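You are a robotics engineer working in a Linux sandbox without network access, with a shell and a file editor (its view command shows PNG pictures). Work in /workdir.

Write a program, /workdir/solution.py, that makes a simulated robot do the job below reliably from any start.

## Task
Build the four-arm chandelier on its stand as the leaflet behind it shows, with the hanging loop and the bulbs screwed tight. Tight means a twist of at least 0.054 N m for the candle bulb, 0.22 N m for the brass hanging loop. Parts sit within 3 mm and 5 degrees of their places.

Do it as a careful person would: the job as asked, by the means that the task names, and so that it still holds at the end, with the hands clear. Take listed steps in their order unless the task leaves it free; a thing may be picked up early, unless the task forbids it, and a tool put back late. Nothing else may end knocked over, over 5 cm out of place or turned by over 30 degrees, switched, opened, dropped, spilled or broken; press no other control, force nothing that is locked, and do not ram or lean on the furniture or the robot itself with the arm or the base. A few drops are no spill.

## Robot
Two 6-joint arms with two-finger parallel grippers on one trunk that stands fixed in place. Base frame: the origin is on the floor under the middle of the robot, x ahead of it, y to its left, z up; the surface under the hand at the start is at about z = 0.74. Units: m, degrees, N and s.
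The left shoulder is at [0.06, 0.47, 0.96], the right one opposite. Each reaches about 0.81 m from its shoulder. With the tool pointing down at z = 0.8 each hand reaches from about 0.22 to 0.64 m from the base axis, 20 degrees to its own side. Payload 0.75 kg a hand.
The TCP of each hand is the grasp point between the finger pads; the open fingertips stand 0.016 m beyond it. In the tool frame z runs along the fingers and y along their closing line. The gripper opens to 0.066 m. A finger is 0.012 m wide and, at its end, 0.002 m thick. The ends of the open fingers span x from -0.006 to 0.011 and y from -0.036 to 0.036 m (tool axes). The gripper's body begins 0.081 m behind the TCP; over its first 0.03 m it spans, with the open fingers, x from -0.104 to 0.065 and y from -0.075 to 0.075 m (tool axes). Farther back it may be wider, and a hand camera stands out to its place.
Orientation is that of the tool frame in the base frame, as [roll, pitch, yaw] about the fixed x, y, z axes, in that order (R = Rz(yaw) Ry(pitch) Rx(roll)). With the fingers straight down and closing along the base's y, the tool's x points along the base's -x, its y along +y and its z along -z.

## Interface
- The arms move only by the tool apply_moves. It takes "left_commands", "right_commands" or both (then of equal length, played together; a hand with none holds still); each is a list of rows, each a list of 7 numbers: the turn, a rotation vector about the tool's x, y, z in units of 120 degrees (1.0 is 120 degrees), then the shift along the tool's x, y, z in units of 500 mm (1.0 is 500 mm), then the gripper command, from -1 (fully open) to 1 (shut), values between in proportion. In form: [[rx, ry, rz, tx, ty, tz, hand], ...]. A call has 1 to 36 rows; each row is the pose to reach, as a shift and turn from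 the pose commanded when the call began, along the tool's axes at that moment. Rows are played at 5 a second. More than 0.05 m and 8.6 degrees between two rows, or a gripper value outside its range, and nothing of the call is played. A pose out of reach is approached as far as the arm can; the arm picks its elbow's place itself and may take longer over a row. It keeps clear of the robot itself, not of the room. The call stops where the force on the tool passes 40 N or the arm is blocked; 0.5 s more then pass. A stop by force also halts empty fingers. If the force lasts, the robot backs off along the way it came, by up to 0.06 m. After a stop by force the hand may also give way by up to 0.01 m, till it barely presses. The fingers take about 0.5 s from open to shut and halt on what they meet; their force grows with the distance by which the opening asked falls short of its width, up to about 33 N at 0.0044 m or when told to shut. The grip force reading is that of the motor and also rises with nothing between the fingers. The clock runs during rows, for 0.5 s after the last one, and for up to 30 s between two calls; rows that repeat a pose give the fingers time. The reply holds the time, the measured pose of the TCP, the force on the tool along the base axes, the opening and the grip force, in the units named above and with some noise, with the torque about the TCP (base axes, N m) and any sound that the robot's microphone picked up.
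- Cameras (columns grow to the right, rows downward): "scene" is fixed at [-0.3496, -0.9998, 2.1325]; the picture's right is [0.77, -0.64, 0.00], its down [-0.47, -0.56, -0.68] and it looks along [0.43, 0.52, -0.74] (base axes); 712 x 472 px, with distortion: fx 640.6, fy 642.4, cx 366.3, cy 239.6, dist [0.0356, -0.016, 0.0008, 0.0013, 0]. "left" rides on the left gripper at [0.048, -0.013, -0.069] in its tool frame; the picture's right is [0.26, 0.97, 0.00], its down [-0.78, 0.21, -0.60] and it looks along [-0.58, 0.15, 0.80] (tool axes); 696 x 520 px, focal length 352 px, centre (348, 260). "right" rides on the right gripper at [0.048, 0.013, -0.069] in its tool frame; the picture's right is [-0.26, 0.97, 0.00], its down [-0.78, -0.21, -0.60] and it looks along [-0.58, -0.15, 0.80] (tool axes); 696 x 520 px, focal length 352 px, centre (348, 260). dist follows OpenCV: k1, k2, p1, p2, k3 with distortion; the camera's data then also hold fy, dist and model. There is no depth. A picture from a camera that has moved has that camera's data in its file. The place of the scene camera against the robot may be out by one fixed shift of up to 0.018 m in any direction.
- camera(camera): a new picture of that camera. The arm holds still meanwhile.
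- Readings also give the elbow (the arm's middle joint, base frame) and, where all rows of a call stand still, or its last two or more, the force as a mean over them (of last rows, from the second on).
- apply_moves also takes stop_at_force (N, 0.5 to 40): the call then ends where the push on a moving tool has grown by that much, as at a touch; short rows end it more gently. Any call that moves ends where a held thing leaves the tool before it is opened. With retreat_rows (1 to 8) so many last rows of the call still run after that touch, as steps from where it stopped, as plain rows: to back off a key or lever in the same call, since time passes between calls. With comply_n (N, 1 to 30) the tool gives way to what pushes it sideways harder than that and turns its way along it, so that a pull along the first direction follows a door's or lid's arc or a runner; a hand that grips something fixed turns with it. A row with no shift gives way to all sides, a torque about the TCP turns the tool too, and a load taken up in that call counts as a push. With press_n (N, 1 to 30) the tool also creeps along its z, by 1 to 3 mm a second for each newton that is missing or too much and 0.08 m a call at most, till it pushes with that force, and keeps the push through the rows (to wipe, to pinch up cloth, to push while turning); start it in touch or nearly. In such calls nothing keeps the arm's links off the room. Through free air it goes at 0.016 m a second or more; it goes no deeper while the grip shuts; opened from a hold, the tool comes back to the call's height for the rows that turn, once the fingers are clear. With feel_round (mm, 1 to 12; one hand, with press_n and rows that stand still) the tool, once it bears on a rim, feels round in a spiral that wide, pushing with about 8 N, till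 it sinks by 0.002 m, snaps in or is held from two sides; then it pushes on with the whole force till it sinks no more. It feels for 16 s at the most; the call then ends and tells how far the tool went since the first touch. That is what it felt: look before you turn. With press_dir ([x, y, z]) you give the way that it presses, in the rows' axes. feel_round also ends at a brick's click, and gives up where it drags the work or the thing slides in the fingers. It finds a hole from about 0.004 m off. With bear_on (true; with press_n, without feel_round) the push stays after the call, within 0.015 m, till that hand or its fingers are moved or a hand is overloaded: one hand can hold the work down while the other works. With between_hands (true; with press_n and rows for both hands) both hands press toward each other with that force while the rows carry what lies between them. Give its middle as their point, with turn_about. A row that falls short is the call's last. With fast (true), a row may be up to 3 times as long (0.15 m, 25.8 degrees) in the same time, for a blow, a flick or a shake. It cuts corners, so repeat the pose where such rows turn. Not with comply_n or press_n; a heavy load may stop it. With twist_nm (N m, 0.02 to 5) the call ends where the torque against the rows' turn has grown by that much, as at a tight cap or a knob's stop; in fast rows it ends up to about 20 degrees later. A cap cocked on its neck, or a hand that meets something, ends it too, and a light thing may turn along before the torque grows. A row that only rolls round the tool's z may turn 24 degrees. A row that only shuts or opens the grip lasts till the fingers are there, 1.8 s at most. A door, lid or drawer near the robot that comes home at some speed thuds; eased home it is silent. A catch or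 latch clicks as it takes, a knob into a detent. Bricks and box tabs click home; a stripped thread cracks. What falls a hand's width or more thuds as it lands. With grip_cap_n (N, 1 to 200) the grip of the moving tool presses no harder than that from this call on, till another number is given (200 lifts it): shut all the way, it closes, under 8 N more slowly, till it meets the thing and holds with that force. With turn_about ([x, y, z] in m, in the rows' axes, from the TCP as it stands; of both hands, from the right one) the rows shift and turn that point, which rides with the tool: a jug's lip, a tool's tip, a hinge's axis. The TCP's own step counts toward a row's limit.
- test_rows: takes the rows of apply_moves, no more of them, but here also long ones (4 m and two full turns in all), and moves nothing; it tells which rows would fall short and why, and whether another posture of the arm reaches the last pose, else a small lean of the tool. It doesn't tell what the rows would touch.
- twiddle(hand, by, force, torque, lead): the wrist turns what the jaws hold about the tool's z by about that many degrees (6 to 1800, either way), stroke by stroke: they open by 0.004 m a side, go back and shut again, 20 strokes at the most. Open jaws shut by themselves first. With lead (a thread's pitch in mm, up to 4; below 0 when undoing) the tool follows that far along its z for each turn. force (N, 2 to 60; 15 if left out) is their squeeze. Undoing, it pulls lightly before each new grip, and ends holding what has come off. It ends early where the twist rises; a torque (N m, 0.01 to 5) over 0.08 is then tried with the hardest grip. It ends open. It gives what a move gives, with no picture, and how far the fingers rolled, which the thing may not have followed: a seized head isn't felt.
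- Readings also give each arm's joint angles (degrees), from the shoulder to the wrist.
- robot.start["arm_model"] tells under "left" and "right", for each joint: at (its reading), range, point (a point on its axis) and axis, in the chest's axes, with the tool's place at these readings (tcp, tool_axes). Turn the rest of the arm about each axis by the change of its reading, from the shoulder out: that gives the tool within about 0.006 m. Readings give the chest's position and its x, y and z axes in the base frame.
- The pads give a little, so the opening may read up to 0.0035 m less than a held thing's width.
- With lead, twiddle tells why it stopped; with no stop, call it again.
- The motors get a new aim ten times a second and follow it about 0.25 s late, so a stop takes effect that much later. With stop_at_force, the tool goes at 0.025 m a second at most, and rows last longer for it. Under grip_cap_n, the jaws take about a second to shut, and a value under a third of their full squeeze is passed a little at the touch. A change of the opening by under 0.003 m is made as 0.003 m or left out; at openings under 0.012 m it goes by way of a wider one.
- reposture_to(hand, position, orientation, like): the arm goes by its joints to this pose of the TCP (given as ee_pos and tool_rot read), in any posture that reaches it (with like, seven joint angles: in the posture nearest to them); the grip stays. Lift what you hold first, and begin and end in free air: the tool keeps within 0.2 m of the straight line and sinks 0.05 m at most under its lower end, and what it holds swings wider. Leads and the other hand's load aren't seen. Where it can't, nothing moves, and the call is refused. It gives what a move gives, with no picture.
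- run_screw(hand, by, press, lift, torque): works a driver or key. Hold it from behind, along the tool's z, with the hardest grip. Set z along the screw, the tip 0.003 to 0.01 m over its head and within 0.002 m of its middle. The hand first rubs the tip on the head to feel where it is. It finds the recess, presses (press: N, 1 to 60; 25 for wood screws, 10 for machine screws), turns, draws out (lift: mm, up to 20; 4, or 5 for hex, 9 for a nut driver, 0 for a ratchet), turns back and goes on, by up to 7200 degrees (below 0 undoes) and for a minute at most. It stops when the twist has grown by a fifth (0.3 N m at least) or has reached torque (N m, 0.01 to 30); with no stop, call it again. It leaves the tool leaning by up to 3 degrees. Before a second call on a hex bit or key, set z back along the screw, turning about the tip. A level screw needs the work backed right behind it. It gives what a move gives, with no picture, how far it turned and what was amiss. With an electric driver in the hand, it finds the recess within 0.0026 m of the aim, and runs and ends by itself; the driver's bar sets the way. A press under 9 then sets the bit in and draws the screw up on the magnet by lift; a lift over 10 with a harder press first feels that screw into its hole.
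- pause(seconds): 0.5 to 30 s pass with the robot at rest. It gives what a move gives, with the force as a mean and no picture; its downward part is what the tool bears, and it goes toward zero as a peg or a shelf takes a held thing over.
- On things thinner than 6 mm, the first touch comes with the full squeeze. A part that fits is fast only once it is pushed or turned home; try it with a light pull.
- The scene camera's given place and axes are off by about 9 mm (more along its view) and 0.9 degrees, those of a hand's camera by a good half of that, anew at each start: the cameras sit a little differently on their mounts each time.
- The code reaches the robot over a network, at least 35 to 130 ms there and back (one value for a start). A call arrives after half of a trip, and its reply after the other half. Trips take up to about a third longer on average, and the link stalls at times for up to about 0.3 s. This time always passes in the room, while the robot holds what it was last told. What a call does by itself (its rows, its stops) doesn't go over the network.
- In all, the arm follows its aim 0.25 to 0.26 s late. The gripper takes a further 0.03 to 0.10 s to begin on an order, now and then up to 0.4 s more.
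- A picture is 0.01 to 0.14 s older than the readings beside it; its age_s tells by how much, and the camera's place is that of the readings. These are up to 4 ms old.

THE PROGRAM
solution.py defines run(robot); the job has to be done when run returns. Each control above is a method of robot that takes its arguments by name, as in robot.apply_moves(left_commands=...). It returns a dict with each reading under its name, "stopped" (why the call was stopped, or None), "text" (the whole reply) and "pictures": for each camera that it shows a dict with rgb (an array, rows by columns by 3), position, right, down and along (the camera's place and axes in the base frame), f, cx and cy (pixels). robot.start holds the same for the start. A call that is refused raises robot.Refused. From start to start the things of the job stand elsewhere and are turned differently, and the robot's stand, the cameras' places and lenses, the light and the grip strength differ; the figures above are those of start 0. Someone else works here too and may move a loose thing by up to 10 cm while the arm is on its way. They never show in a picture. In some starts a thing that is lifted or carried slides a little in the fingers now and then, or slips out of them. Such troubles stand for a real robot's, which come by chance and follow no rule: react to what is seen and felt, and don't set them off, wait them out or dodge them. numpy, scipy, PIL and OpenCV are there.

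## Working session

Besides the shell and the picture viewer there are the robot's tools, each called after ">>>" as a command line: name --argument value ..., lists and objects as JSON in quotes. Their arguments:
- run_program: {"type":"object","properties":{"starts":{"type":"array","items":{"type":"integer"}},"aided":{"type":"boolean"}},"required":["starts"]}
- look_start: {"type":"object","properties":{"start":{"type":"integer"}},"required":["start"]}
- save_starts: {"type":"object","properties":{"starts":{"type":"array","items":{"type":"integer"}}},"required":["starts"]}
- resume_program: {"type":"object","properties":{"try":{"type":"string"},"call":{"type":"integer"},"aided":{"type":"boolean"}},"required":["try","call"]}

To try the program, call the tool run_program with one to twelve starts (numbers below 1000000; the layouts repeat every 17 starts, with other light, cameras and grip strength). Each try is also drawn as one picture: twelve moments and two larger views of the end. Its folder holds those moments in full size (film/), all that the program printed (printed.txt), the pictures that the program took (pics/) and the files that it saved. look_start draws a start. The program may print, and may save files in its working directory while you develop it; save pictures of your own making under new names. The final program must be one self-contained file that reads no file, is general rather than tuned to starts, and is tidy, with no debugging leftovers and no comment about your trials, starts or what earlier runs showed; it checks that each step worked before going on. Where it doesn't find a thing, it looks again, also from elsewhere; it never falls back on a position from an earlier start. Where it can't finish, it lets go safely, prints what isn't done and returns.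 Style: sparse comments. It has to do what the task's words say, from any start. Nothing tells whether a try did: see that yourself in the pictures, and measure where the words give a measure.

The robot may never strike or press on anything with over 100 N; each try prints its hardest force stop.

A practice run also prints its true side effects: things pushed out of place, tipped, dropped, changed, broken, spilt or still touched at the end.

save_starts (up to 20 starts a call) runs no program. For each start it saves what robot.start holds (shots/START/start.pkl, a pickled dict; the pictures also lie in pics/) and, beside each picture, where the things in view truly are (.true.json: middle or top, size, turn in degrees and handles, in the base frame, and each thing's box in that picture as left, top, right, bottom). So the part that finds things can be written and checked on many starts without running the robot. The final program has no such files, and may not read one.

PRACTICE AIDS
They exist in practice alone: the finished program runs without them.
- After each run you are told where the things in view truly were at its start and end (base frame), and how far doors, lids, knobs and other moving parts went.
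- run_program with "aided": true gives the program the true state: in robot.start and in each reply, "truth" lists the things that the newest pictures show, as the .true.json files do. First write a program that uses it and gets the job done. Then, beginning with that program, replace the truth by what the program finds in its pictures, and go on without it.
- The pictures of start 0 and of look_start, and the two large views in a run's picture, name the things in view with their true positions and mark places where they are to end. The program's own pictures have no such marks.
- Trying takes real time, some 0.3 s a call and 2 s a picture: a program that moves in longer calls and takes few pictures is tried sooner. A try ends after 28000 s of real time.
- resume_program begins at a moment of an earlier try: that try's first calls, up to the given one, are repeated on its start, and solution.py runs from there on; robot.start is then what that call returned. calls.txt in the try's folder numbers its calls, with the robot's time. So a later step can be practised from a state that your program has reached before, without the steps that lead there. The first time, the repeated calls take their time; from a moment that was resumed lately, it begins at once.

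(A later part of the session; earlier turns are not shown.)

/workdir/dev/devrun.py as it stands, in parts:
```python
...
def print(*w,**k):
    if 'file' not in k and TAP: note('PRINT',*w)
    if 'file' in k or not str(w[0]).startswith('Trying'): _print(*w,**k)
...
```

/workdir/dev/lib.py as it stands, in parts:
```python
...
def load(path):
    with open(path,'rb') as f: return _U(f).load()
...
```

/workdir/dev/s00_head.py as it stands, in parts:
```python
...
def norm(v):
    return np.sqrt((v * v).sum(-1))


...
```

```bash
cd /workdir; grep "found pan\|found plate\|room \|MISSING\|PRINT\|STOP\|plan pan\|plan plate" runs/029_start118/log.txt | cut -c1-140 | head -70; python - <<'E'
import pickle,numpy as np
L=pickle.load(open('runs/029_start118/log.pkl','rb'))
last={}
for n,a,b,r in L:
    for x in r.get('truth',[]):
        if 'pan' in x['name'] or 'plate' in x['name']:
            c=np.array(x['centre'])
            if x['name'] not in last or np.linalg.norm(c-last[x['name']])>0.01:
                print(n,x['name'],c,x['tilt']);last[x['name']]=c
E
```

```text
[  46 #28] found plate [0.27  0.125 0.757] lean 8.5000 yaw 3 score 0.4400
[  46 #28] found pan [ 0.461 -0.25   0.752] lean 1.0000 yaw 3 score 0.7600
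[  46 #28] found pan [ 0.562 -0.031  0.751] lean 1.5000 yaw 8 score 0.7400
[  46 #28] found pan [ 0.386 -0.251  0.752] lean 0.8000 yaw 3 score 0.7400
[  46 #28] found pan [ 0.31  -0.251  0.753] lean 6.6000 yaw 0 score 0.6600
[ 128 #60] STOP apply_moves {} stopped in row 14 (right hand): the force on the tool passed its limit at 40 N (the readings are from after t
[ 130 #61] PRINT Trying again: the way is blocked.
[ 159 #77] room pan inf 0.0000
[ 159 #77] plan pan right cost 3.3248 take 0.0963 grip 5 put
[ 169 #79] PRINT Trying again: the pan is not where it was.
[ 185 #85] found pan [ 0.321 -0.28   0.752] lean 0.0000 yaw -3 score 0.9100
[ 185 #85] room pan 1.0873 0.0250
[ 185 #85] room pan 0.0001 0.0250
[ 185 #85] room sleeve 0.6013 0.0250
[ 185 #85] room baluster 0.0566 0.0250
[ 185 #85] room sleeve 0.0000 0.0250
[ 185 #85] room bulb 0.0002 0.0250
[ 185 #85] room pan 2.2543 0.0250
[ 185 #85] plan pan right cost 3.5503 take 0.2872 grip 2 put
[ 248 #124] PRINT Trying again: the arm does not go on.
[ 510 #292] plan plate right cost 0.6039 take 0.1328 grip 2 fit
[ 515 #294] PRINT Trying again: what was taken for a plate is something else.
[ 531 #301] found plate [0.269 0.123 0.752] lean 0.0000 yaw -2 score 0.9000
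[ 531 #301] MISSING pan
[ 531 #301] MISSING pan
[ 531 #301] MISSING pan
[ 531 #301] MISSING pan
[ 531 #301] plan plate left cost 1.5150 take 0.2500 grip 1 fit
[ 822 #474] STOP apply_moves {'twist_nm': 0.12} stopped in row 21 (right hand): the torque grew by the amount asked; the commanded pose is n
[ 850 #490] found pan [ 0.461 -0.25   0.752] lean 0.0000 yaw -11 score 0.9100
[ 850 #490] found pan [ 0.386 -0.251  0.752] lean 0.0000 yaw -2 score 0.8900
[ 850 #490] found pan [ 0.538 -0.266  0.752] lean 0.0000 yaw 2 score 0.8300
[ 850 #490] MISSING pan
[ 872 #496] found pan [ 0.32  -0.28   0.752] lean 0.0000 yaw -3 score 0.8600
[ 872 #496] plan pan right cost 0.7118 take 0.2673 grip 6 fit
[ 912 #518] plan pan right cost 0.0191 take 0.0191 grip 4 fit
[ 938 #536] plan pan right cost 0.0000 take 0.0000 grip 4 fit
[1005 #577] PRINT Trying again: no pan can be picked up.
[1021 #583] found pan [ 0.32  -0.28   0.752] lean 0.0000 yaw 3 score 0.8800
[1021 #583] PRINT Trying again: no pan can be picked up.
[1038 #589] found pan [ 0.32  -0.28   0.752] lean 0.0000 yaw 3 score 0.8700
[1038 #589] PRINT Trying again: no pan can be picked up.
[1054 #595] found pan [ 0.32  -0.28   0.752] lean 0.0000 yaw 0 score 0.8800
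[1054 #595] PRINT Trying again: no pan can be picked up.
[1071 #601] found pan [ 0.32  -0.28   0.752] lean 0.0000 yaw -19 score 0.8900
[1071 #601] PRINT Trying again: no pan can be picked up.
[1087 #607] found pan [ 0.32  -0.28   0.752] lean 0.0000 yaw 0 score 0.8700
[1087 #607] PRINT Trying again: no pan can be picked up.
[1104 #613] found pan [ 0.32  -0.28   0.752] lean 0.0000 yaw 3 score 0.8600
[1104 #613] PRINT Trying again: no pan can be picked up.
[1120 #619] found pan [ 0.32  -0.28   0.752] lean 0.0000 yaw -15 score 0.8700
[1120 #619] PRINT Giving up: the next pan cannot be fitted.
[1130 #620] PRINT Not done: 1 x pan not fitted; 4 x sleeve not fitted; 4 x bulb not fitted.
1 brass drip pan [ 0.324 -0.25   0.759] 0
1 brass drip pan [ 0.399 -0.251  0.759] 0
1 brass drip pan [ 0.474 -0.252  0.759] 0
1 brass drip pan [ 0.582 -0.034  0.759] 0
1 brass clamping plate [0.292 0.125 0.758] 0
2 brass drip pan [ 0.324 -0.25   0.759] 0
2 brass drip pan [ 0.399 -0.251  0.759] 0
2 brass drip pan [ 0.474 -0.252  0.759] 0
2 brass drip pan [ 0.582 -0.034  0.759] 0
3 brass drip pan [ 0.324 -0.25   0.759] 0
3 brass drip pan [ 0.399 -0.251  0.759] 0
3 brass drip pan [ 0.474 -0.252  0.759] 0
3 brass drip pan [ 0.582 -0.034  0.759] 0
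4 brass drip pan [ 0.324 -0.25   0.759] 0
4 brass drip pan [ 0.399 -0.251  0.759] 0
4 brass drip pan [ 0.474 -0.252  0.759] 0
4 brass drip pan [ 0.582 -0.034  0.759] 0
5 brass drip pan [ 0.399 -0.251  0.759] 0
5 brass drip pan [ 0.474 -0.252  0.759] 0
5 brass drip pan [ 0.582 -0.034  0.759] 0
6 brass drip pan [ 0.399 -0.251  0.759] 0
6 brass drip pan [ 0.474 -0.252  0.759] 0
6 brass drip pan [ 0.582 -0.034  0.759] 0
7 brass drip pan [ 0.399 -0.251  0.759] 0
7 brass drip pan [ 0.474 -0.252  0.759] 0
7 brass drip pan [ 0.582 -0.034  0.759] 0
8 brass drip pan [ 0.399 -0.251  0.759] 0
8 brass drip pan [ 0.474 -0.252  0.759] 0
8 brass drip pan [ 0.582 -0.034  0.759] 0
9 brass drip pan [ 0.399 -0.251  0.759] 0
9 brass drip pan [ 0.474 -0.252  0.759] 0
9 brass drip pan [ 0.582 -0.034  0.759] 0
10 brass drip pan [ 0.399 -0.251  0.759] 0
10 brass drip pan [ 0.474 -0.252  0.759] 0
10 brass drip pan [ 0.582 -0.034  0.759] 0
11 brass drip pan [ 0.399 -0.251  0.759] 0
11 brass drip pan [ 0.474 -0.252  0.759] 0
11 brass drip pan [ 0.582 -0.034  0.759] 0
12 brass drip pan [ 0.399 -0.251  0.759] 0
12 brass drip pan [ 0.474 -0.252  0.759] 0
12 brass drip pan [ 0.582 -0.034  0.759] 0
13 brass drip pan [ 0.399 -0.251  0.759] 0
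13 brass drip pan [ 0.474 -0.252  0.759] 0
13 brass drip pan [ 0.582 -0.034  0.759] 0
14 brass drip pan [ 0.399 -0.251  0.759] 0
14 brass drip pan [ 0.474 -0.252  0.759] 0
14 brass drip pan [ 0.582 -0.034  0.759] 0
15 brass drip pan [ 0.324 -0.25   0.759] 0
15 brass drip pan [ 0.399 -0.251  0.759] 0
15 brass drip pan [ 0.474 -0.252  0.759] 0
15 brass drip pan [ 0.582 -0.034  0.759] 0
16 brass drip pan [ 0.324 -0.25   0.759] 0
16 brass drip pan [ 0.399 -0.251  0.759] 0
16 brass drip pan [ 0.474 -0.252  0.759] 0
16 brass drip pan [ 0.582 -0.034  0.759] 0
17 brass drip pan [ 0.324 -0.25   0.759] 0
17 brass drip pan [ 0.399 -0.251  0.759] 0
17 brass drip pan [ 0.474 -0.252  0.759] 0
17 brass drip pan [ 0.582 -0.034  0.759] 0
18 brass drip pan [ 0.324 -0.25   0.759] 0
18 brass drip pan [ 0.399 -0.251  0.759] 0
18 brass drip pan [ 0.474 -0.252  0.759] 0
18 brass drip pan [ 0.582 -0.034  0.759] 0
19 brass drip pan [ 0.324 -0.25   0.759] 0
19 brass drip pan [ 0.399 -0.251  0.759] 0
19 brass drip pan [ 0.474 -0.252  0.759] 0
19 brass drip pan [ 0.582 -0.034  0.759] 0
20 brass drip pan [ 0.324 -0.25   0.759] 0
20 brass drip pan [ 0.399 -0.251  0.759] 0
20 brass drip pan [ 0.474 -0.252  0.759] 0
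20 brass drip pan [ 0.582 -0.034  0.759] 0
21 brass drip pan [ 0.324 -0.25   0.759] 0
21 brass drip pan [ 0.399 -0.251  0.759] 0
21 brass drip pan [ 0.474 -0.252  0.759] 0
21 brass drip pan [ 0.582 -0.034  0.759] 0
22 brass drip pan [ 0.324 -0.25   0.759] 0
22 brass drip pan [ 0.399 -0.251  0.759] 0
22 brass drip pan [ 0.474 -0.252  0.759] 0
22 brass drip pan [ 0.582 -0.034  0.759] 0
23 brass drip pan [ 0.324 -0.25   0.759] 0
23 brass drip pan [ 0.399 -0.251  0.759] 0
23 brass drip pan [ 0.474 -0.252  0.759] 0
23 brass drip pan [ 0.582 -0.034  0.759] 0
24 brass drip pan [ 0.324 -0.25   0.759] 0
24 brass drip pan [ 0.399 -0.251  0.759] 0
24 brass drip pan [ 0.474 -0.252  0.759] 0
24 brass drip pan [ 0.582 -0.034  0.759] 0
25 brass drip pan [ 0.324 -0.25   0.759] 0
25 brass drip pan [ 0.399 -0.251  0.759] 0
25 brass drip pan [ 0.474 -0.252  0.759] 0
25 brass drip pan [ 0.582 -0.034  0.759] 0
26 brass drip pan [ 0.324 -0.25   0.759] 0
26 brass drip pan [ 0.399 -0.251  0.759] 0
26 brass drip pan [ 0.474 -0.252  0.759] 0
26 brass drip pan [ 0.582 -0.034  0.759] 0
27 brass drip pan [ 0.324 -0.25   0.759] 0
27 brass drip pan [ 0.399 -0.251  0.759] 0
27 brass drip pan [ 0.474 -0.252  0.759] 0
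27 brass drip pan [ 0.582 -0.034  0.759] 0
28 brass drip pan [ 0.324 -0.25   0.759] 0
28 brass drip pan [ 0.399 -0.251  0.759] 0
28 brass drip pan [ 0.474 -0.252  0.759] 0
28 brass drip pan [ 0.582 -0.034  0.759] 0
29 brass drip pan [ 0.324 -0.25   0.759] 0
29 brass drip pan [ 0.399 -0.251  0.759] 0
29 brass drip pan [ 0.474 -0.252  0.759] 0
29 brass drip pan [ 0.582 -0.034  0.759] 0
30 brass drip pan [ 0.324 -0.25   0.759] 0
30 brass drip pan [ 0.399 -0.251  0.759] 0
30 brass drip pan [ 0.474 -0.252  0.759] 0
30 brass drip pan [ 0.582 -0.034  0.759] 0
31 brass drip pan [ 0.324 -0.25   0.759] 0
31 brass drip pan [ 0.399 -0.251  0.759] 0
31 brass drip pan [ 0.474 -0.252  0.759] 0
31 brass drip pan [ 0.582 -0.034  0.759] 0
32 brass drip pan [ 0.324 -0.25   0.759] 0
32 brass drip pan [ 0.399 -0.251  0.759] 0
32 brass drip pan [ 0.474 -0.252  0.759] 0
32 brass drip pan [ 0.582 -0.034  0.759] 0
33 brass drip pan [ 0.324 -0.25   0.759] 0
33 brass drip pan [ 0.399 -0.251  0.759] 0
33 brass drip pan [ 0.474 -0.252  0.759] 0
33 brass drip pan [ 0.582 -0.034  0.759] 0
34 brass drip pan [ 0.324 -0.25   0.759] 0
34 brass drip pan [ 0.399 -0.251  0.759] 0
34 brass drip pan [ 0.474 -0.252  0.759] 0
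34 brass drip pan [ 0.582 -0.034  0.759] 0
35 brass drip pan [ 0.324 -0.25   0.759] 0
35 brass drip pan [ 0.399 -0.251  0.759] 0
35 brass drip pan [ 0.474 -0.252  0.759] 0
35 brass drip pan [ 0.582 -0.034  0.759] 0
36 brass drip pan [ 0.324 -0.25   0.759] 0
36 brass drip pan [ 0.399 -0.251  0.759] 0
36 brass drip pan [ 0.474 -0.252  0.759] 0
36 brass drip pan [ 0.582 -0.034  0.759] 0
37 brass drip pan [ 0.324 -0.25   0.759] 0
37 brass drip pan [ 0.399 -0.251  0.759] 0
37 brass drip pan [ 0.474 -0.252  0.759] 0
37 brass drip pan [ 0.582 -0.034  0.759] 0
38 brass drip pan [ 0.324 -0.25   0.759] 0
38 brass drip pan [ 0.399 -0.251  0.759] 0
38 brass drip pan [ 0.474 -0.252  0.759] 0
38 brass drip pan [ 0.582 -0.034  0.759] 0
39 brass drip pan [ 0.324 -0.25   0.759] 0
39 brass drip pan [ 0.399 -0.251  0.759] 0
39 brass drip pan [ 0.474 -0.252  0.759] 0
39 brass drip pan [ 0.582 -0.034  0.759] 0
40 brass drip pan [ 0.324 -0.25   0.759] 0
40 brass drip pan [ 0.399 -0.251  0.759] 0
40 brass drip pan [ 0.474 -0.252  0.759] 0
40 brass drip pan [ 0.582 -0.034  0.759] 0
41 brass drip pan [ 0.324 -0.25   0.759] 0
41 brass drip pan [ 0.399 -0.251  0.759] 0
41 brass drip pan [ 0.474 -0.252  0.759] 0
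41 brass drip pan [ 0.582 -0.034  0.759] 0
42 brass drip pan [ 0.324 -0.25   0.759] 0
42 brass drip pan [ 0.399 -0.251  0.759] 0
42 brass drip pan [ 0.474 -0.252  0.759] 0
42 brass drip pan [ 0.582 -0.034  0.759] 0
43 brass drip pan [ 0.324 -0.25   0.759] 0
43 brass drip pan [ 0.399 -0.251  0.759] 0
43 brass drip pan [ 0.474 -0.252  0.759] 0
43 brass drip pan [ 0.582 -0.034  0.759] 0
44 brass drip pan [ 0.324 -0.25   0.759] 0
44 brass drip pan [ 0.399 -0.251  0.759] 0
44 brass drip pan [ 0.474 -0.252  0.759] 0
44 brass drip pan [ 0.582 -0.034  0.759] 0
45 brass drip pan [ 0.324 -0.25   0.759] 0
45 brass drip pan [ 0.399 -0.251  0.759] 0
45 brass drip pan [ 0.474 -0.252  0.759] 0
45 brass drip pan [ 0.582 -0.034  0.759] 0
46 brass drip pan [ 0.324 -0.25   0.759] 0
46 brass drip pan [ 0.399 -0.251  0.759] 0
46 brass drip pan [ 0.474 -0.252  0.759] 0
46 brass drip pan [ 0.582 -0.034  0.759] 0
47 brass drip pan [ 0.324 -0.25   0.759] 0
47 brass drip pan [ 0.399 -0.251  0.759] 0
47 brass drip pan [ 0.474 -0.252  0.759] 0
47 brass drip pan [ 0.582 -0.034  0.759] 0
48 brass drip pan [ 0.324 -0.25   0.759] 0
48 brass drip pan [ 0.399 -0.251  0.759] 0
48 brass drip pan [ 0.474 -0.252  0.759] 0
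48 brass drip pan [ 0.582 -0.034  0.759] 0
49 brass drip pan [ 0.324 -0.25   0.759] 0
49 brass drip pan [ 0.399 -0.251  0.759] 0
49 brass drip pan [ 0.474 -0.252  0.759] 0
49 brass drip pan [ 0.582 -0.034  0.759] 0
50 brass drip pan [ 0.324 -0.25   0.759] 0
50 brass drip pan [ 0.399 -0.251  0.759] 0
50 brass drip pan [ 0.474 -0.252  0.759] 0
50 brass drip pan [ 0.582 -0.034  0.759] 0
51 brass drip pan [ 0.324 -0.25   0.759] 0
51 brass drip pan [ 0.399 -0.251  0.759] 0
51 brass drip pan [ 0.474 -0.252  0.759] 0
51 brass drip pan [ 0.582 -0.034  0.759] 0
52 brass drip pan [ 0.324 -0.25   0.759] 0
52 brass drip pan [ 0.399 -0.251  0.759] 0
52 brass drip pan [ 0.474 -0.252  0.759] 0
52 brass drip pan [ 0.582 -0.034  0.759] 0
53 brass drip pan [ 0.324 -0.25   0.759] 0
53 brass drip pan [ 0.399 -0.251  0.759] 0
53 brass drip pan [ 0.474 -0.252  0.759] 0
53 brass drip pan [ 0.582 -0.034  0.759] 0
54 brass drip pan [ 0.324 -0.25   0.759] 0
54 brass drip pan [ 0.399 -0.251  0.759] 0
54 brass drip pan [ 0.474 -0.252  0.759] 0
54 brass drip pan [ 0.582 -0.034  0.759] 0
55 brass drip pan [ 0.324 -0.25   0.759] 0
55 brass drip pan [ 0.399 -0.251  0.759] 0
55 brass drip pan [ 0.474 -0.252  0.759] 0
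55 brass drip pan [ 0.582 -0.034  0.759] 0
56 brass drip pan [ 0.324 -0.25   0.759] 0
56 brass drip pan [ 0.399 -0.251  0.759] 0
56 brass drip pan [ 0.474 -0.252  0.759] 0
56 brass drip pan [ 0.582 -0.034  0.759] 0
57 brass drip pan [ 0.324 -0.25   0.759] 0
57 brass drip pan [ 0.399 -0.251  0.759] 0
57 brass drip pan [ 0.474 -0.252  0.759] 0
57 brass drip pan [ 0.582 -0.034  0.759] 0
58 brass drip pan [ 0.324 -0.25   0.759] 0
58 brass drip pan [ 0.399 -0.251  0.759] 0
58 brass drip pan [ 0.474 -0.252  0.759] 0
58 brass drip pan [ 0.582 -0.034  0.759] 0
59 brass drip pan [ 0.324 -0.25   0.759] 0
59 brass drip pan [ 0.399 -0.251  0.759] 0
59 brass drip pan [ 0.474 -0.252  0.759] 0
59 brass drip pan [ 0.582 -0.034  0.759] 0
60 brass drip pan [ 0.324 -0.25   0.759] 0
60 brass drip pan [ 0.399 -0.251  0.759] 0
60 brass drip pan [ 0.474 -0.252  0.759] 0
60 brass drip pan [ 0.582 -0.034  0.759] 0
61 brass drip pan [ 0.324 -0.25   0.759] 0
61 brass drip pan [ 0.399 -0.251  0.759] 0
61 brass drip pan [ 0.474 -0.252  0.759] 0
61 brass drip pan [ 0.582 -0.034  0.759] 0
62 brass drip pan [ 0.324 -0.25   0.759] 0
62 brass drip pan [ 0.399 -0.251  0.759] 0
62 brass drip pan [ 0.474 -0.252  0.759] 0
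62 brass drip pan [ 0.582 -0.034  0.759] 0
63 brass drip pan [ 0.324 -0.25   0.759] 0
63 brass drip pan [ 0.399 -0.251  0.759] 0
63 brass drip pan [ 0.474 -0.252  0.759] 0
63 brass drip pan [ 0.582 -0.034  0.759] 0
64 brass drip pan [ 0.324 -0.25   0.759] 0
64 brass drip pan [ 0.399 -0.251  0.759] 0
64 brass drip pan [ 0.474 -0.252  0.759] 0
64 brass drip pan [ 0.582 -0.034  0.759] 0
65 brass drip pan [ 0.324 -0.25   0.759] 0
65 brass drip pan [ 0.399 -0.251  0.759] 0
65 brass drip pan [ 0.474 -0.252  0.759] 0
65 brass drip pan [ 0.582 -0.034  0.759] 0
66 brass drip pan [ 0.324 -0.25   0.759] 0
66 brass drip pan [ 0.399 -0.251  0.759] 0
66 brass drip pan [ 0.474 -0.252  0.759] 0
66 brass drip pan [ 0.582 -0.034  0.759] 0
67 brass drip pan [ 0.324 -0.25   0.759] 0
67 brass drip pan [ 0.399 -0.251  0.759] 0
67 brass drip pan [ 0.474 -0.252  0.759] 0
67 brass drip pan [ 0.582 -0.034  0.759] 0
68 brass drip pan [ 0.324 -0.25   0.759] 0
68 brass drip pan [ 0.399 -0.251  0.759] 0
68 brass drip pan [ 0.474 -0.252  0.759] 0
68 brass drip pan [ 0.582 -0.034  0.759] 0
69 brass drip pan [ 0.324 -0.25   0.759] 0
69 brass drip pan [ 0.399 -0.251  0.759] 0
69 brass drip pan [ 0.474 -0.252  0.759] 0
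69 brass drip pan [ 0.582 -0.034  0.759] 0
70 brass drip pan [ 0.324 -0.25   0.759] 0
70 brass drip pan [ 0.399 -0.251  0.759] 0
70 brass drip pan [ 0.474 -0.252  0.759] 0
70 brass drip pan [ 0.582 -0.034  0.759] 0
71 brass drip pan [ 0.324 -0.25   0.759] 0
71 brass drip pan [ 0.399 -0.251  0.759] 0
71 brass drip pan [ 0.474 -0.252  0.759] 0
< truncated lines 328-1839 >
... 0
507 brass drip pan [ 0.55  -0.27   0.759] 0
508 brass drip pan [ 0.36  -0.014  0.908] 1
508 brass drip pan [ 0.474 -0.252  0.759] 0
508 brass drip pan [ 0.55  -0.27   0.759] 0
509 brass drip pan [ 0.36  -0.015  0.906] 2
509 brass drip pan [ 0.474 -0.252  0.759] 0
509 brass drip pan [ 0.55  -0.27   0.759] 0
510 brass drip pan [ 0.36  -0.014  0.905] 2
510 brass drip pan [ 0.474 -0.252  0.759] 0
510 brass drip pan [ 0.55  -0.27   0.759] 0
511 brass drip pan [ 0.36  -0.014  0.905] 2
511 brass drip pan [ 0.474 -0.252  0.759] 0
511 brass drip pan [ 0.55  -0.27   0.759] 0
512 brass drip pan [ 0.361 -0.014  0.905] 2
512 brass drip pan [ 0.474 -0.252  0.759] 0
512 brass drip pan [ 0.55  -0.27   0.759] 0
513 brass drip pan [ 0.361 -0.013  0.896] 2
513 brass drip pan [ 0.474 -0.252  0.759] 0
513 brass drip pan [ 0.55  -0.27   0.759] 0
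514 brass drip pan [ 0.361 -0.013  0.896] 2
514 brass drip pan [ 0.474 -0.252  0.759] 0
514 brass drip pan [ 0.55  -0.27   0.759] 0
515 brass drip pan [ 0.361 -0.014  0.86 ] 1
515 brass drip pan [ 0.474 -0.252  0.759] 0
515 brass drip pan [ 0.55  -0.27   0.759] 0
516 brass drip pan [ 0.362 -0.014  0.86 ] 0
516 brass drip pan [ 0.474 -0.252  0.759] 0
516 brass drip pan [ 0.55  -0.27   0.759] 0
517 brass drip pan [ 0.362 -0.014  0.86 ] 0
517 brass drip pan [ 0.474 -0.252  0.759] 0
517 brass drip pan [ 0.55  -0.27   0.759] 0
518 brass drip pan [ 0.362 -0.014  0.86 ] 0
518 brass drip pan [ 0.474 -0.252  0.759] 0
518 brass drip pan [ 0.55  -0.27   0.759] 0
519 brass drip pan [ 0.362 -0.014  0.86 ] 0
519 brass drip pan [ 0.474 -0.252  0.759] 0
519 brass drip pan [ 0.55  -0.27   0.759] 0
520 brass drip pan [ 0.474 -0.252  0.759] 0
520 brass drip pan [ 0.55  -0.27   0.759] 0
521 brass drip pan [ 0.474 -0.252  0.759] 0
521 brass drip pan [ 0.55  -0.27   0.759] 0
522 brass drip pan [ 0.474 -0.252  0.759] 0
522 brass drip pan [ 0.55  -0.27   0.759] 0
523 brass drip pan [ 0.473 -0.253  0.76 ] 0
523 brass drip pan [ 0.55  -0.27   0.759] 0
524 brass drip pan [ 0.472 -0.255  0.786] 0
524 brass drip pan [ 0.55  -0.27   0.759] 0
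525 brass drip pan [ 0.472 -0.255  0.786] 0
525 brass drip pan [ 0.55  -0.27   0.759] 0
526 brass drip pan [ 0.469 -0.144  0.923] 1
526 brass drip pan [ 0.55  -0.27   0.759] 0
527 brass drip pan [ 0.362 -0.014  0.86 ] 0
527 brass drip pan [ 0.469 -0.144  0.923] 1
527 brass drip pan [ 0.55  -0.27   0.759] 0
528 brass drip pan [ 0.362 -0.014  0.86 ] 0
528 brass drip pan [ 0.47  -0.145  0.913] 1
528 brass drip pan [ 0.55  -0.27   0.759] 0
529 brass drip pan [ 0.362 -0.014  0.86 ] 0
529 brass drip pan [ 0.47  -0.145  0.913] 1
529 brass drip pan [ 0.55  -0.27   0.759] 0
530 brass drip pan [ 0.362 -0.014  0.86 ] 0
530 brass drip pan [ 0.47  -0.145  0.908] 1
530 brass drip pan [ 0.55  -0.27   0.759] 0
531 brass drip pan [ 0.362 -0.014  0.86 ] 0
531 brass drip pan [ 0.47  -0.145  0.894] 1
531 brass drip pan [ 0.55  -0.27   0.759] 0
532 brass drip pan [ 0.47  -0.145  0.894] 1
532 brass drip pan [ 0.55  -0.27   0.759] 0
533 brass drip pan [ 0.471 -0.145  0.859] 1
533 brass drip pan [ 0.55  -0.27   0.759] 0
534 brass drip pan [ 0.471 -0.144  0.86 ] 0
534 brass drip pan [ 0.55  -0.27   0.759] 0
535 brass drip pan [ 0.471 -0.144  0.86 ] 0
535 brass drip pan [ 0.55  -0.27   0.759] 0
536 brass drip pan [ 0.471 -0.144  0.86 ] 0
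536 brass drip pan [ 0.55  -0.27   0.759] 0
537 brass drip pan [ 0.471 -0.144  0.86 ] 0
537 brass drip pan [ 0.55  -0.27   0.759] 0
538 brass drip pan [ 0.333 -0.279  0.759] 0
538 brass drip pan [ 0.471 -0.144  0.86 ] 0
538 brass drip pan [ 0.55  -0.27   0.759] 0
539 brass drip pan [ 0.333 -0.279  0.759] 0
539 brass drip pan [ 0.471 -0.144  0.86 ] 0
539 brass drip pan [ 0.55  -0.27   0.759] 0
540 brass drip pan [ 0.333 -0.279  0.759] 0
540 brass drip pan [ 0.471 -0.144  0.86 ] 0
540 brass drip pan [ 0.55  -0.27   0.759] 0
541 brass drip pan [ 0.333 -0.279  0.759] 0
541 brass drip pan [ 0.471 -0.144  0.86 ] 0
541 brass drip pan [ 0.55  -0.27   0.759] 0
542 brass drip pan [ 0.333 -0.279  0.759] 0
542 brass drip pan [ 0.471 -0.144  0.86 ] 0
542 brass drip pan [ 0.55  -0.27   0.759] 0
543 brass drip pan [ 0.333 -0.279  0.759] 0
543 brass drip pan [ 0.471 -0.144  0.86 ] 0
543 brass drip pan [ 0.55  -0.27   0.759] 0
544 brass drip pan [ 0.333 -0.279  0.759] 0
544 brass drip pan [ 0.471 -0.144  0.86 ] 0
544 brass drip pan [ 0.551 -0.269  0.76 ] 0
545 brass drip pan [ 0.333 -0.279  0.759] 0
545 brass drip pan [ 0.471 -0.144  0.86 ] 0
545 brass drip pan [ 0.551 -0.268  0.787] 1
546 brass drip pan [ 0.333 -0.279  0.759] 0
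546 brass drip pan [ 0.471 -0.144  0.86 ] 0
546 brass drip pan [ 0.552 -0.268  0.788] 1
547 brass drip pan [ 0.333 -0.279  0.759] 0
547 brass drip pan [ 0.471 -0.144  0.86 ] 0
547 brass drip pan [ 0.349 -0.26   0.93 ] 2
548 brass drip pan [ 0.333 -0.279  0.759] 0
548 brass drip pan [ 0.471 -0.144  0.86 ] 0
548 brass drip pan [ 0.339 -0.255  0.925] 1
549 brass drip pan [ 0.333 -0.279  0.759] 0
549 brass drip pan [ 0.362 -0.014  0.86 ] 0
549 brass drip pan [ 0.471 -0.144  0.86 ] 0
549 brass drip pan [ 0.339 -0.255  0.925] 1
550 brass drip pan [ 0.333 -0.279  0.759] 0
550 brass drip pan [ 0.362 -0.014  0.86 ] 0
550 brass drip pan [ 0.471 -0.144  0.86 ] 0
550 brass drip pan [ 0.34  -0.254  0.914] 1
551 brass drip pan [ 0.333 -0.279  0.759] 0
551 brass drip pan [ 0.471 -0.144  0.86 ] 0
551 brass drip pan [ 0.34  -0.254  0.914] 1
552 brass drip pan [ 0.333 -0.279  0.759] 0
552 brass drip pan [ 0.471 -0.144  0.86 ] 0
552 brass drip pan [ 0.339 -0.254  0.909] 1
553 brass drip pan [ 0.333 -0.279  0.759] 0
553 brass drip pan [ 0.471 -0.144  0.86 ] 0
553 brass drip pan [ 0.339 -0.255  0.908] 1
554 brass drip pan [ 0.333 -0.279  0.759] 0
554 brass drip pan [ 0.471 -0.144  0.86 ] 0
554 brass drip pan [ 0.339 -0.254  0.907] 1
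555 brass drip pan [ 0.333 -0.279  0.759] 0
555 brass drip pan [ 0.471 -0.144  0.86 ] 0
555 brass drip pan [ 0.34  -0.254  0.895] 1
556 brass drip pan [ 0.333 -0.279  0.759] 0
556 brass drip pan [ 0.471 -0.144  0.86 ] 0
556 brass drip pan [ 0.34  -0.254  0.895] 1
557 brass drip pan [ 0.333 -0.279  0.759] 0
557 brass drip pan [ 0.471 -0.144  0.86 ] 0
557 brass drip pan [ 0.34  -0.254  0.859] 1
558 brass drip pan [ 0.333 -0.279  0.759] 0
558 brass drip pan [ 0.471 -0.144  0.86 ] 0
558 brass drip pan [ 0.34  -0.254  0.86 ] 0
559 brass drip pan [ 0.333 -0.279  0.759] 0
559 brass drip pan [ 0.471 -0.144  0.86 ] 0
559 brass drip pan [ 0.34  -0.254  0.86 ] 0
560 brass drip pan [ 0.333 -0.279  0.759] 0
560 brass drip pan [ 0.471 -0.144  0.86 ] 0
560 brass drip pan [ 0.34  -0.254  0.86 ] 0
561 brass drip pan [ 0.333 -0.279  0.759] 0
561 brass drip pan [ 0.471 -0.144  0.86 ] 0
561 brass drip pan [ 0.34  -0.254  0.86 ] 0
562 brass drip pan [ 0.333 -0.279  0.759] 0
562 brass drip pan [ 0.471 -0.144  0.86 ] 0
562 brass drip pan [ 0.34  -0.254  0.86 ] 0
563 brass drip pan [ 0.333 -0.279  0.759] 0
563 brass drip pan [ 0.471 -0.144  0.86 ] 0
563 brass drip pan [ 0.34  -0.254  0.86 ] 0
564 brass drip pan [ 0.333 -0.279  0.759] 0
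564 brass drip pan [ 0.471 -0.144  0.86 ] 0
564 brass drip pan [ 0.34  -0.254  0.86 ] 0
565 brass drip pan [ 0.333 -0.279  0.759] 0
565 brass drip pan [ 0.471 -0.144  0.86 ] 0
565 brass drip pan [ 0.34  -0.254  0.86 ] 0
566 brass drip pan [ 0.333 -0.279  0.759] 0
566 brass drip pan [ 0.471 -0.144  0.86 ] 0
566 brass drip pan [ 0.34  -0.254  0.86 ] 0
567 brass drip pan [ 0.333 -0.279  0.759] 0
567 brass drip pan [ 0.471 -0.144  0.86 ] 0
567 brass drip pan [ 0.34  -0.254  0.86 ] 0
568 brass drip pan [ 0.333 -0.279  0.759] 0
568 brass drip pan [ 0.471 -0.144  0.86 ] 0
568 brass drip pan [ 0.34  -0.254  0.86 ] 0
569 brass drip pan [ 0.333 -0.279  0.759] 0
569 brass drip pan [ 0.471 -0.144  0.86 ] 0
569 brass drip pan [ 0.34  -0.254  0.86 ] 0
570 brass drip pan [ 0.333 -0.279  0.759] 0
570 brass drip pan [ 0.471 -0.144  0.86 ] 0
570 brass drip pan [ 0.34  -0.254  0.86 ] 0
571 brass drip pan [ 0.333 -0.279  0.759] 0
571 brass drip pan [ 0.471 -0.144  0.86 ] 0
571 brass drip pan [ 0.34  -0.254  0.86 ] 0
572 brass drip pan [ 0.471 -0.144  0.86 ] 0
572 brass drip pan [ 0.34  -0.254  0.86 ] 0
573 brass drip pan [ 0.471 -0.144  0.86 ] 0
573 brass drip pan [ 0.34  -0.254  0.86 ] 0
574 brass drip pan [ 0.471 -0.144  0.86 ] 0
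574 brass drip pan [ 0.34  -0.254  0.86 ] 0
575 brass drip pan [ 0.471 -0.144  0.86 ] 0
575 brass drip pan [ 0.34  -0.254  0.86 ] 0
576 brass drip pan [ 0.471 -0.144  0.86 ] 0
576 brass drip pan [ 0.34  -0.254  0.86 ] 0
577 brass drip pan [ 0.471 -0.144  0.86 ] 0
577 brass drip pan [ 0.34  -0.254  0.86 ] 0
578 brass drip pan [ 0.471 -0.144  0.86 ] 0
578 brass drip pan [ 0.34  -0.254  0.86 ] 0
579 brass drip pan [ 0.333 -0.279  0.759] 0
579 brass drip pan [ 0.471 -0.144  0.86 ] 0
579 brass drip pan [ 0.34  -0.254  0.86 ] 0
580 brass drip pan [ 0.333 -0.279  0.759] 0
580 brass drip pan [ 0.471 -0.144  0.86 ] 0
580 brass drip pan [ 0.34  -0.254  0.86 ] 0
581 brass drip pan [ 0.333 -0.279  0.759] 0
581 brass drip pan [ 0.471 -0.144  0.86 ] 0
581 brass drip pan [ 0.34  -0.254  0.86 ] 0
582 brass drip pan [ 0.333 -0.279  0.759] 0
582 brass drip pan [ 0.471 -0.144  0.86 ] 0
582 brass drip pan [ 0.34  -0.254  0.86 ] 0
583 brass drip pan [ 0.333 -0.279  0.759] 0
583 brass drip pan [ 0.362 -0.014  0.86 ] 0
583 brass drip pan [ 0.471 -0.144  0.86 ] 0
583 brass drip pan [ 0.34  -0.254  0.86 ] 0
584 brass drip pan [ 0.333 -0.279  0.759] 0
584 brass drip pan [ 0.362 -0.014  0.86 ] 0
584 brass drip pan [ 0.471 -0.144  0.86 ] 0
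584 brass drip pan [ 0.34  -0.254  0.86 ] 0
585 brass drip pan [ 0.333 -0.279  0.759] 0
585 brass drip pan [ 0.362 -0.014  0.86 ] 0
585 brass drip pan [ 0.471 -0.144  0.86 ] 0
585 brass drip pan [ 0.34  -0.254  0.86 ] 0
586 brass drip pan [ 0.333 -0.279  0.759] 0
586 brass drip pan [ 0.362 -0.014  0.86 ] 0
586 brass drip pan [ 0.471 -0.144  0.86 ] 0
586 brass drip pan [ 0.34  -0.254  0.86 ] 0
587 brass drip pan [ 0.333 -0.279  0.759] 0
587 brass drip pan [ 0.362 -0.014  0.86 ] 0
587 brass drip pan [ 0.471 -0.144  0.86 ] 0
587 brass drip pan [ 0.34  -0.254  0.86 ] 0
588 brass drip pan [ 0.333 -0.279  0.759] 0
588 brass drip pan [ 0.362 -0.014  0.86 ] 0
588 brass drip pan [ 0.471 -0.144  0.86 ] 0
588 brass drip pan [ 0.34  -0.254  0.86 ] 0
589 brass drip pan [ 0.333 -0.279  0.759] 0
589 brass drip pan [ 0.471 -0.144  0.86 ] 0
589 brass drip pan [ 0.34  -0.254  0.86 ] 0
590 brass drip pan [ 0.333 -0.279  0.759] 0
590 brass drip pan [ 0.471 -0.144  0.86 ] 0
590 brass drip pan [ 0.34  -0.254  0.86 ] 0
591 brass drip pan [ 0.333 -0.279  0.759] 0
591 brass drip pan [ 0.471 -0.144  0.86 ] 0
591 brass drip pan [ 0.34  -0.254  0.86 ] 0
592 brass drip pan [ 0.333 -0.279  0.759] 0
592 brass drip pan [ 0.471 -0.144  0.86 ] 0
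592 brass drip pan [ 0.34  -0.254  0.86 ] 0
593 brass drip pan [ 0.333 -0.279  0.759] 0
593 brass drip pan [ 0.471 -0.144  0.86 ] 0
593 brass drip pan [ 0.34  -0.254  0.86 ] 0
594 brass drip pan [ 0.333 -0.279  0.759] 0
594 brass drip pan [ 0.471 -0.144  0.86 ] 0
594 brass drip pan [ 0.34  -0.254  0.86 ] 0
595 brass drip pan [ 0.333 -0.279  0.759] 0
595 brass drip pan [ 0.362 -0.014  0.86 ] 0
595 brass drip pan [ 0.471 -0.144  0.86 ] 0
595 brass drip pan [ 0.34  -0.254  0.86 ] 0
596 brass drip pan [ 0.333 -0.279  0.759] 0
596 brass drip pan [ 0.362 -0.014  0.86 ] 0
596 brass drip pan [ 0.471 -0.144  0.86 ] 0
596 brass drip pan [ 0.34  -0.254  0.86 ] 0
597 brass drip pan [ 0.333 -0.279  0.759] 0
597 brass drip pan [ 0.362 -0.014  0.86 ] 0
597 brass drip pan [ 0.471 -0.144  0.86 ] 0
597 brass drip pan [ 0.34  -0.254  0.86 ] 0
598 brass drip pan [ 0.333 -0.279  0.759] 0
598 brass drip pan [ 0.362 -0.014  0.86 ] 0
598 brass drip pan [ 0.471 -0.144  0.86 ] 0
598 brass drip pan [ 0.34  -0.254  0.86 ] 0
599 brass drip pan [ 0.333 -0.279  0.759] 0
599 brass drip pan [ 0.471 -0.144  0.86 ] 0
599 brass drip pan [ 0.34  -0.254  0.86 ] 0
600 brass drip pan [ 0.333 -0.279  0.759] 0
600 brass drip pan [ 0.471 -0.144  0.86 ] 0
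600 brass drip pan [ 0.34  -0.254  0.86 ] 0
601 brass drip pan [ 0.333 -0.279  0.759] 0
601 brass drip pan [ 0.471 -0.144  0.86 ] 0
601 brass drip pan [ 0.34  -0.254  0.86 ] 0
602 brass drip pan [ 0.333 -0.279  0.759] 0
602 brass drip pan [ 0.471 -0.144  0.86 ] 0
602 brass drip pan [ 0.34  -0.254  0.86 ] 0
603 brass drip pan [ 0.333 -0.279  0.759] 0
603 brass drip pan [ 0.471 -0.144  0.86 ] 0
603 brass drip pan [ 0.34  -0.254  0.86 ] 0
604 brass drip pan [ 0.333 -0.279  0.759] 0
604 brass drip pan [ 0.471 -0.144  0.86 ] 0
604 brass drip pan [ 0.34  -0.254  0.86 ] 0
605 brass drip pan [ 0.333 -0.279  0.759] 0
605 brass drip pan [ 0.362 -0.014  0.86 ] 0
605 brass drip pan [ 0.471 -0.144  0.86 ] 0
605 brass drip pan [ 0.34  -0.254  0.86 ] 0
606 brass drip pan [ 0.333 -0.279  0.759] 0
606 brass drip pan [ 0.362 -0.014  0.86 ] 0
606 brass drip pan [ 0.471 -0.144  0.86 ] 0
606 brass drip pan [ 0.34  -0.254  0.86 ] 0
607 brass drip pan [ 0.333 -0.279  0.759] 0
607 brass drip pan [ 0.362 -0.014  0.86 ] 0
607 brass drip pan [ 0.471 -0.144  0.86 ] 0
607 brass drip pan [ 0.34  -0.254  0.86 ] 0
608 brass drip pan [ 0.333 -0.279  0.759] 0
608 brass drip pan [ 0.362 -0.014  0.86 ] 0
608 brass drip pan [ 0.471 -0.144  0.86 ] 0
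608 brass drip pan [ 0.34  -0.254  0.86 ] 0
609 brass drip pan [ 0.333 -0.279  0.759] 0
609 brass drip pan [ 0.362 -0.014  0.86 ] 0
609 brass drip pan [ 0.471 -0.144  0.86 ] 0
609 brass drip pan [ 0.34  -0.254  0.86 ] 0
610 brass drip pan [ 0.333 -0.279  0.759] 0
610 brass drip pan [ 0.362 -0.014  0.86 ] 0
610 brass drip pan [ 0.471 -0.144  0.86 ] 0
610 brass drip pan [ 0.34  -0.254  0.86 ] 0
611 brass drip pan [ 0.333 -0.279  0.759] 0
611 brass drip pan [ 0.471 -0.144  0.86 ] 0
611 brass drip pan [ 0.34  -0.254  0.86 ] 0
612 brass drip pan [ 0.333 -0.279  0.759] 0
612 brass drip pan [ 0.471 -0.144  0.86 ] 0
612 brass drip pan [ 0.34  -0.254  0.86 ] 0
613 brass drip pan [ 0.333 -0.279  0.759] 0
613 brass drip pan [ 0.471 -0.144  0.86 ] 0
613 brass drip pan [ 0.34  -0.254  0.86 ] 0
614 brass drip pan [ 0.333 -0.279  0.759] 0
614 brass drip pan [ 0.471 -0.144  0.86 ] 0
614 brass drip pan [ 0.34  -0.254  0.86 ] 0
615 brass drip pan [ 0.333 -0.279  0.759] 0
615 brass drip pan [ 0.471 -0.144  0.86 ] 0
615 brass drip pan [ 0.34  -0.254  0.86 ] 0
616 brass drip pan [ 0.333 -0.279  0.759] 0
616 brass drip pan [ 0.471 -0.144  0.86 ] 0
616 brass drip pan [ 0.34  -0.254  0.86 ] 0
617 brass drip pan [ 0.333 -0.279  0.759] 0
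617 brass drip pan [ 0.362 -0.014  0.86 ] 0
617 brass drip pan [ 0.471 -0.144  0.86 ] 0
617 brass drip pan [ 0.34  -0.254  0.86 ] 0
618 brass drip pan [ 0.333 -0.279  0.759] 0
618 brass drip pan [ 0.362 -0.014  0.86 ] 0
618 brass drip pan [ 0.471 -0.144  0.86 ] 0
618 brass drip pan [ 0.34  -0.254  0.86 ] 0
619 brass drip pan [ 0.333 -0.279  0.759] 0
619 brass drip pan [ 0.471 -0.144  0.86 ] 0
619 brass drip pan [ 0.34  -0.254  0.86 ] 0
620 brass drip pan [ 0.333 -0.279  0.759] 0
620 brass drip pan [ 0.471 -0.144  0.86 ] 0
620 brass drip pan [ 0.34  -0.254  0.86 ] 0
```

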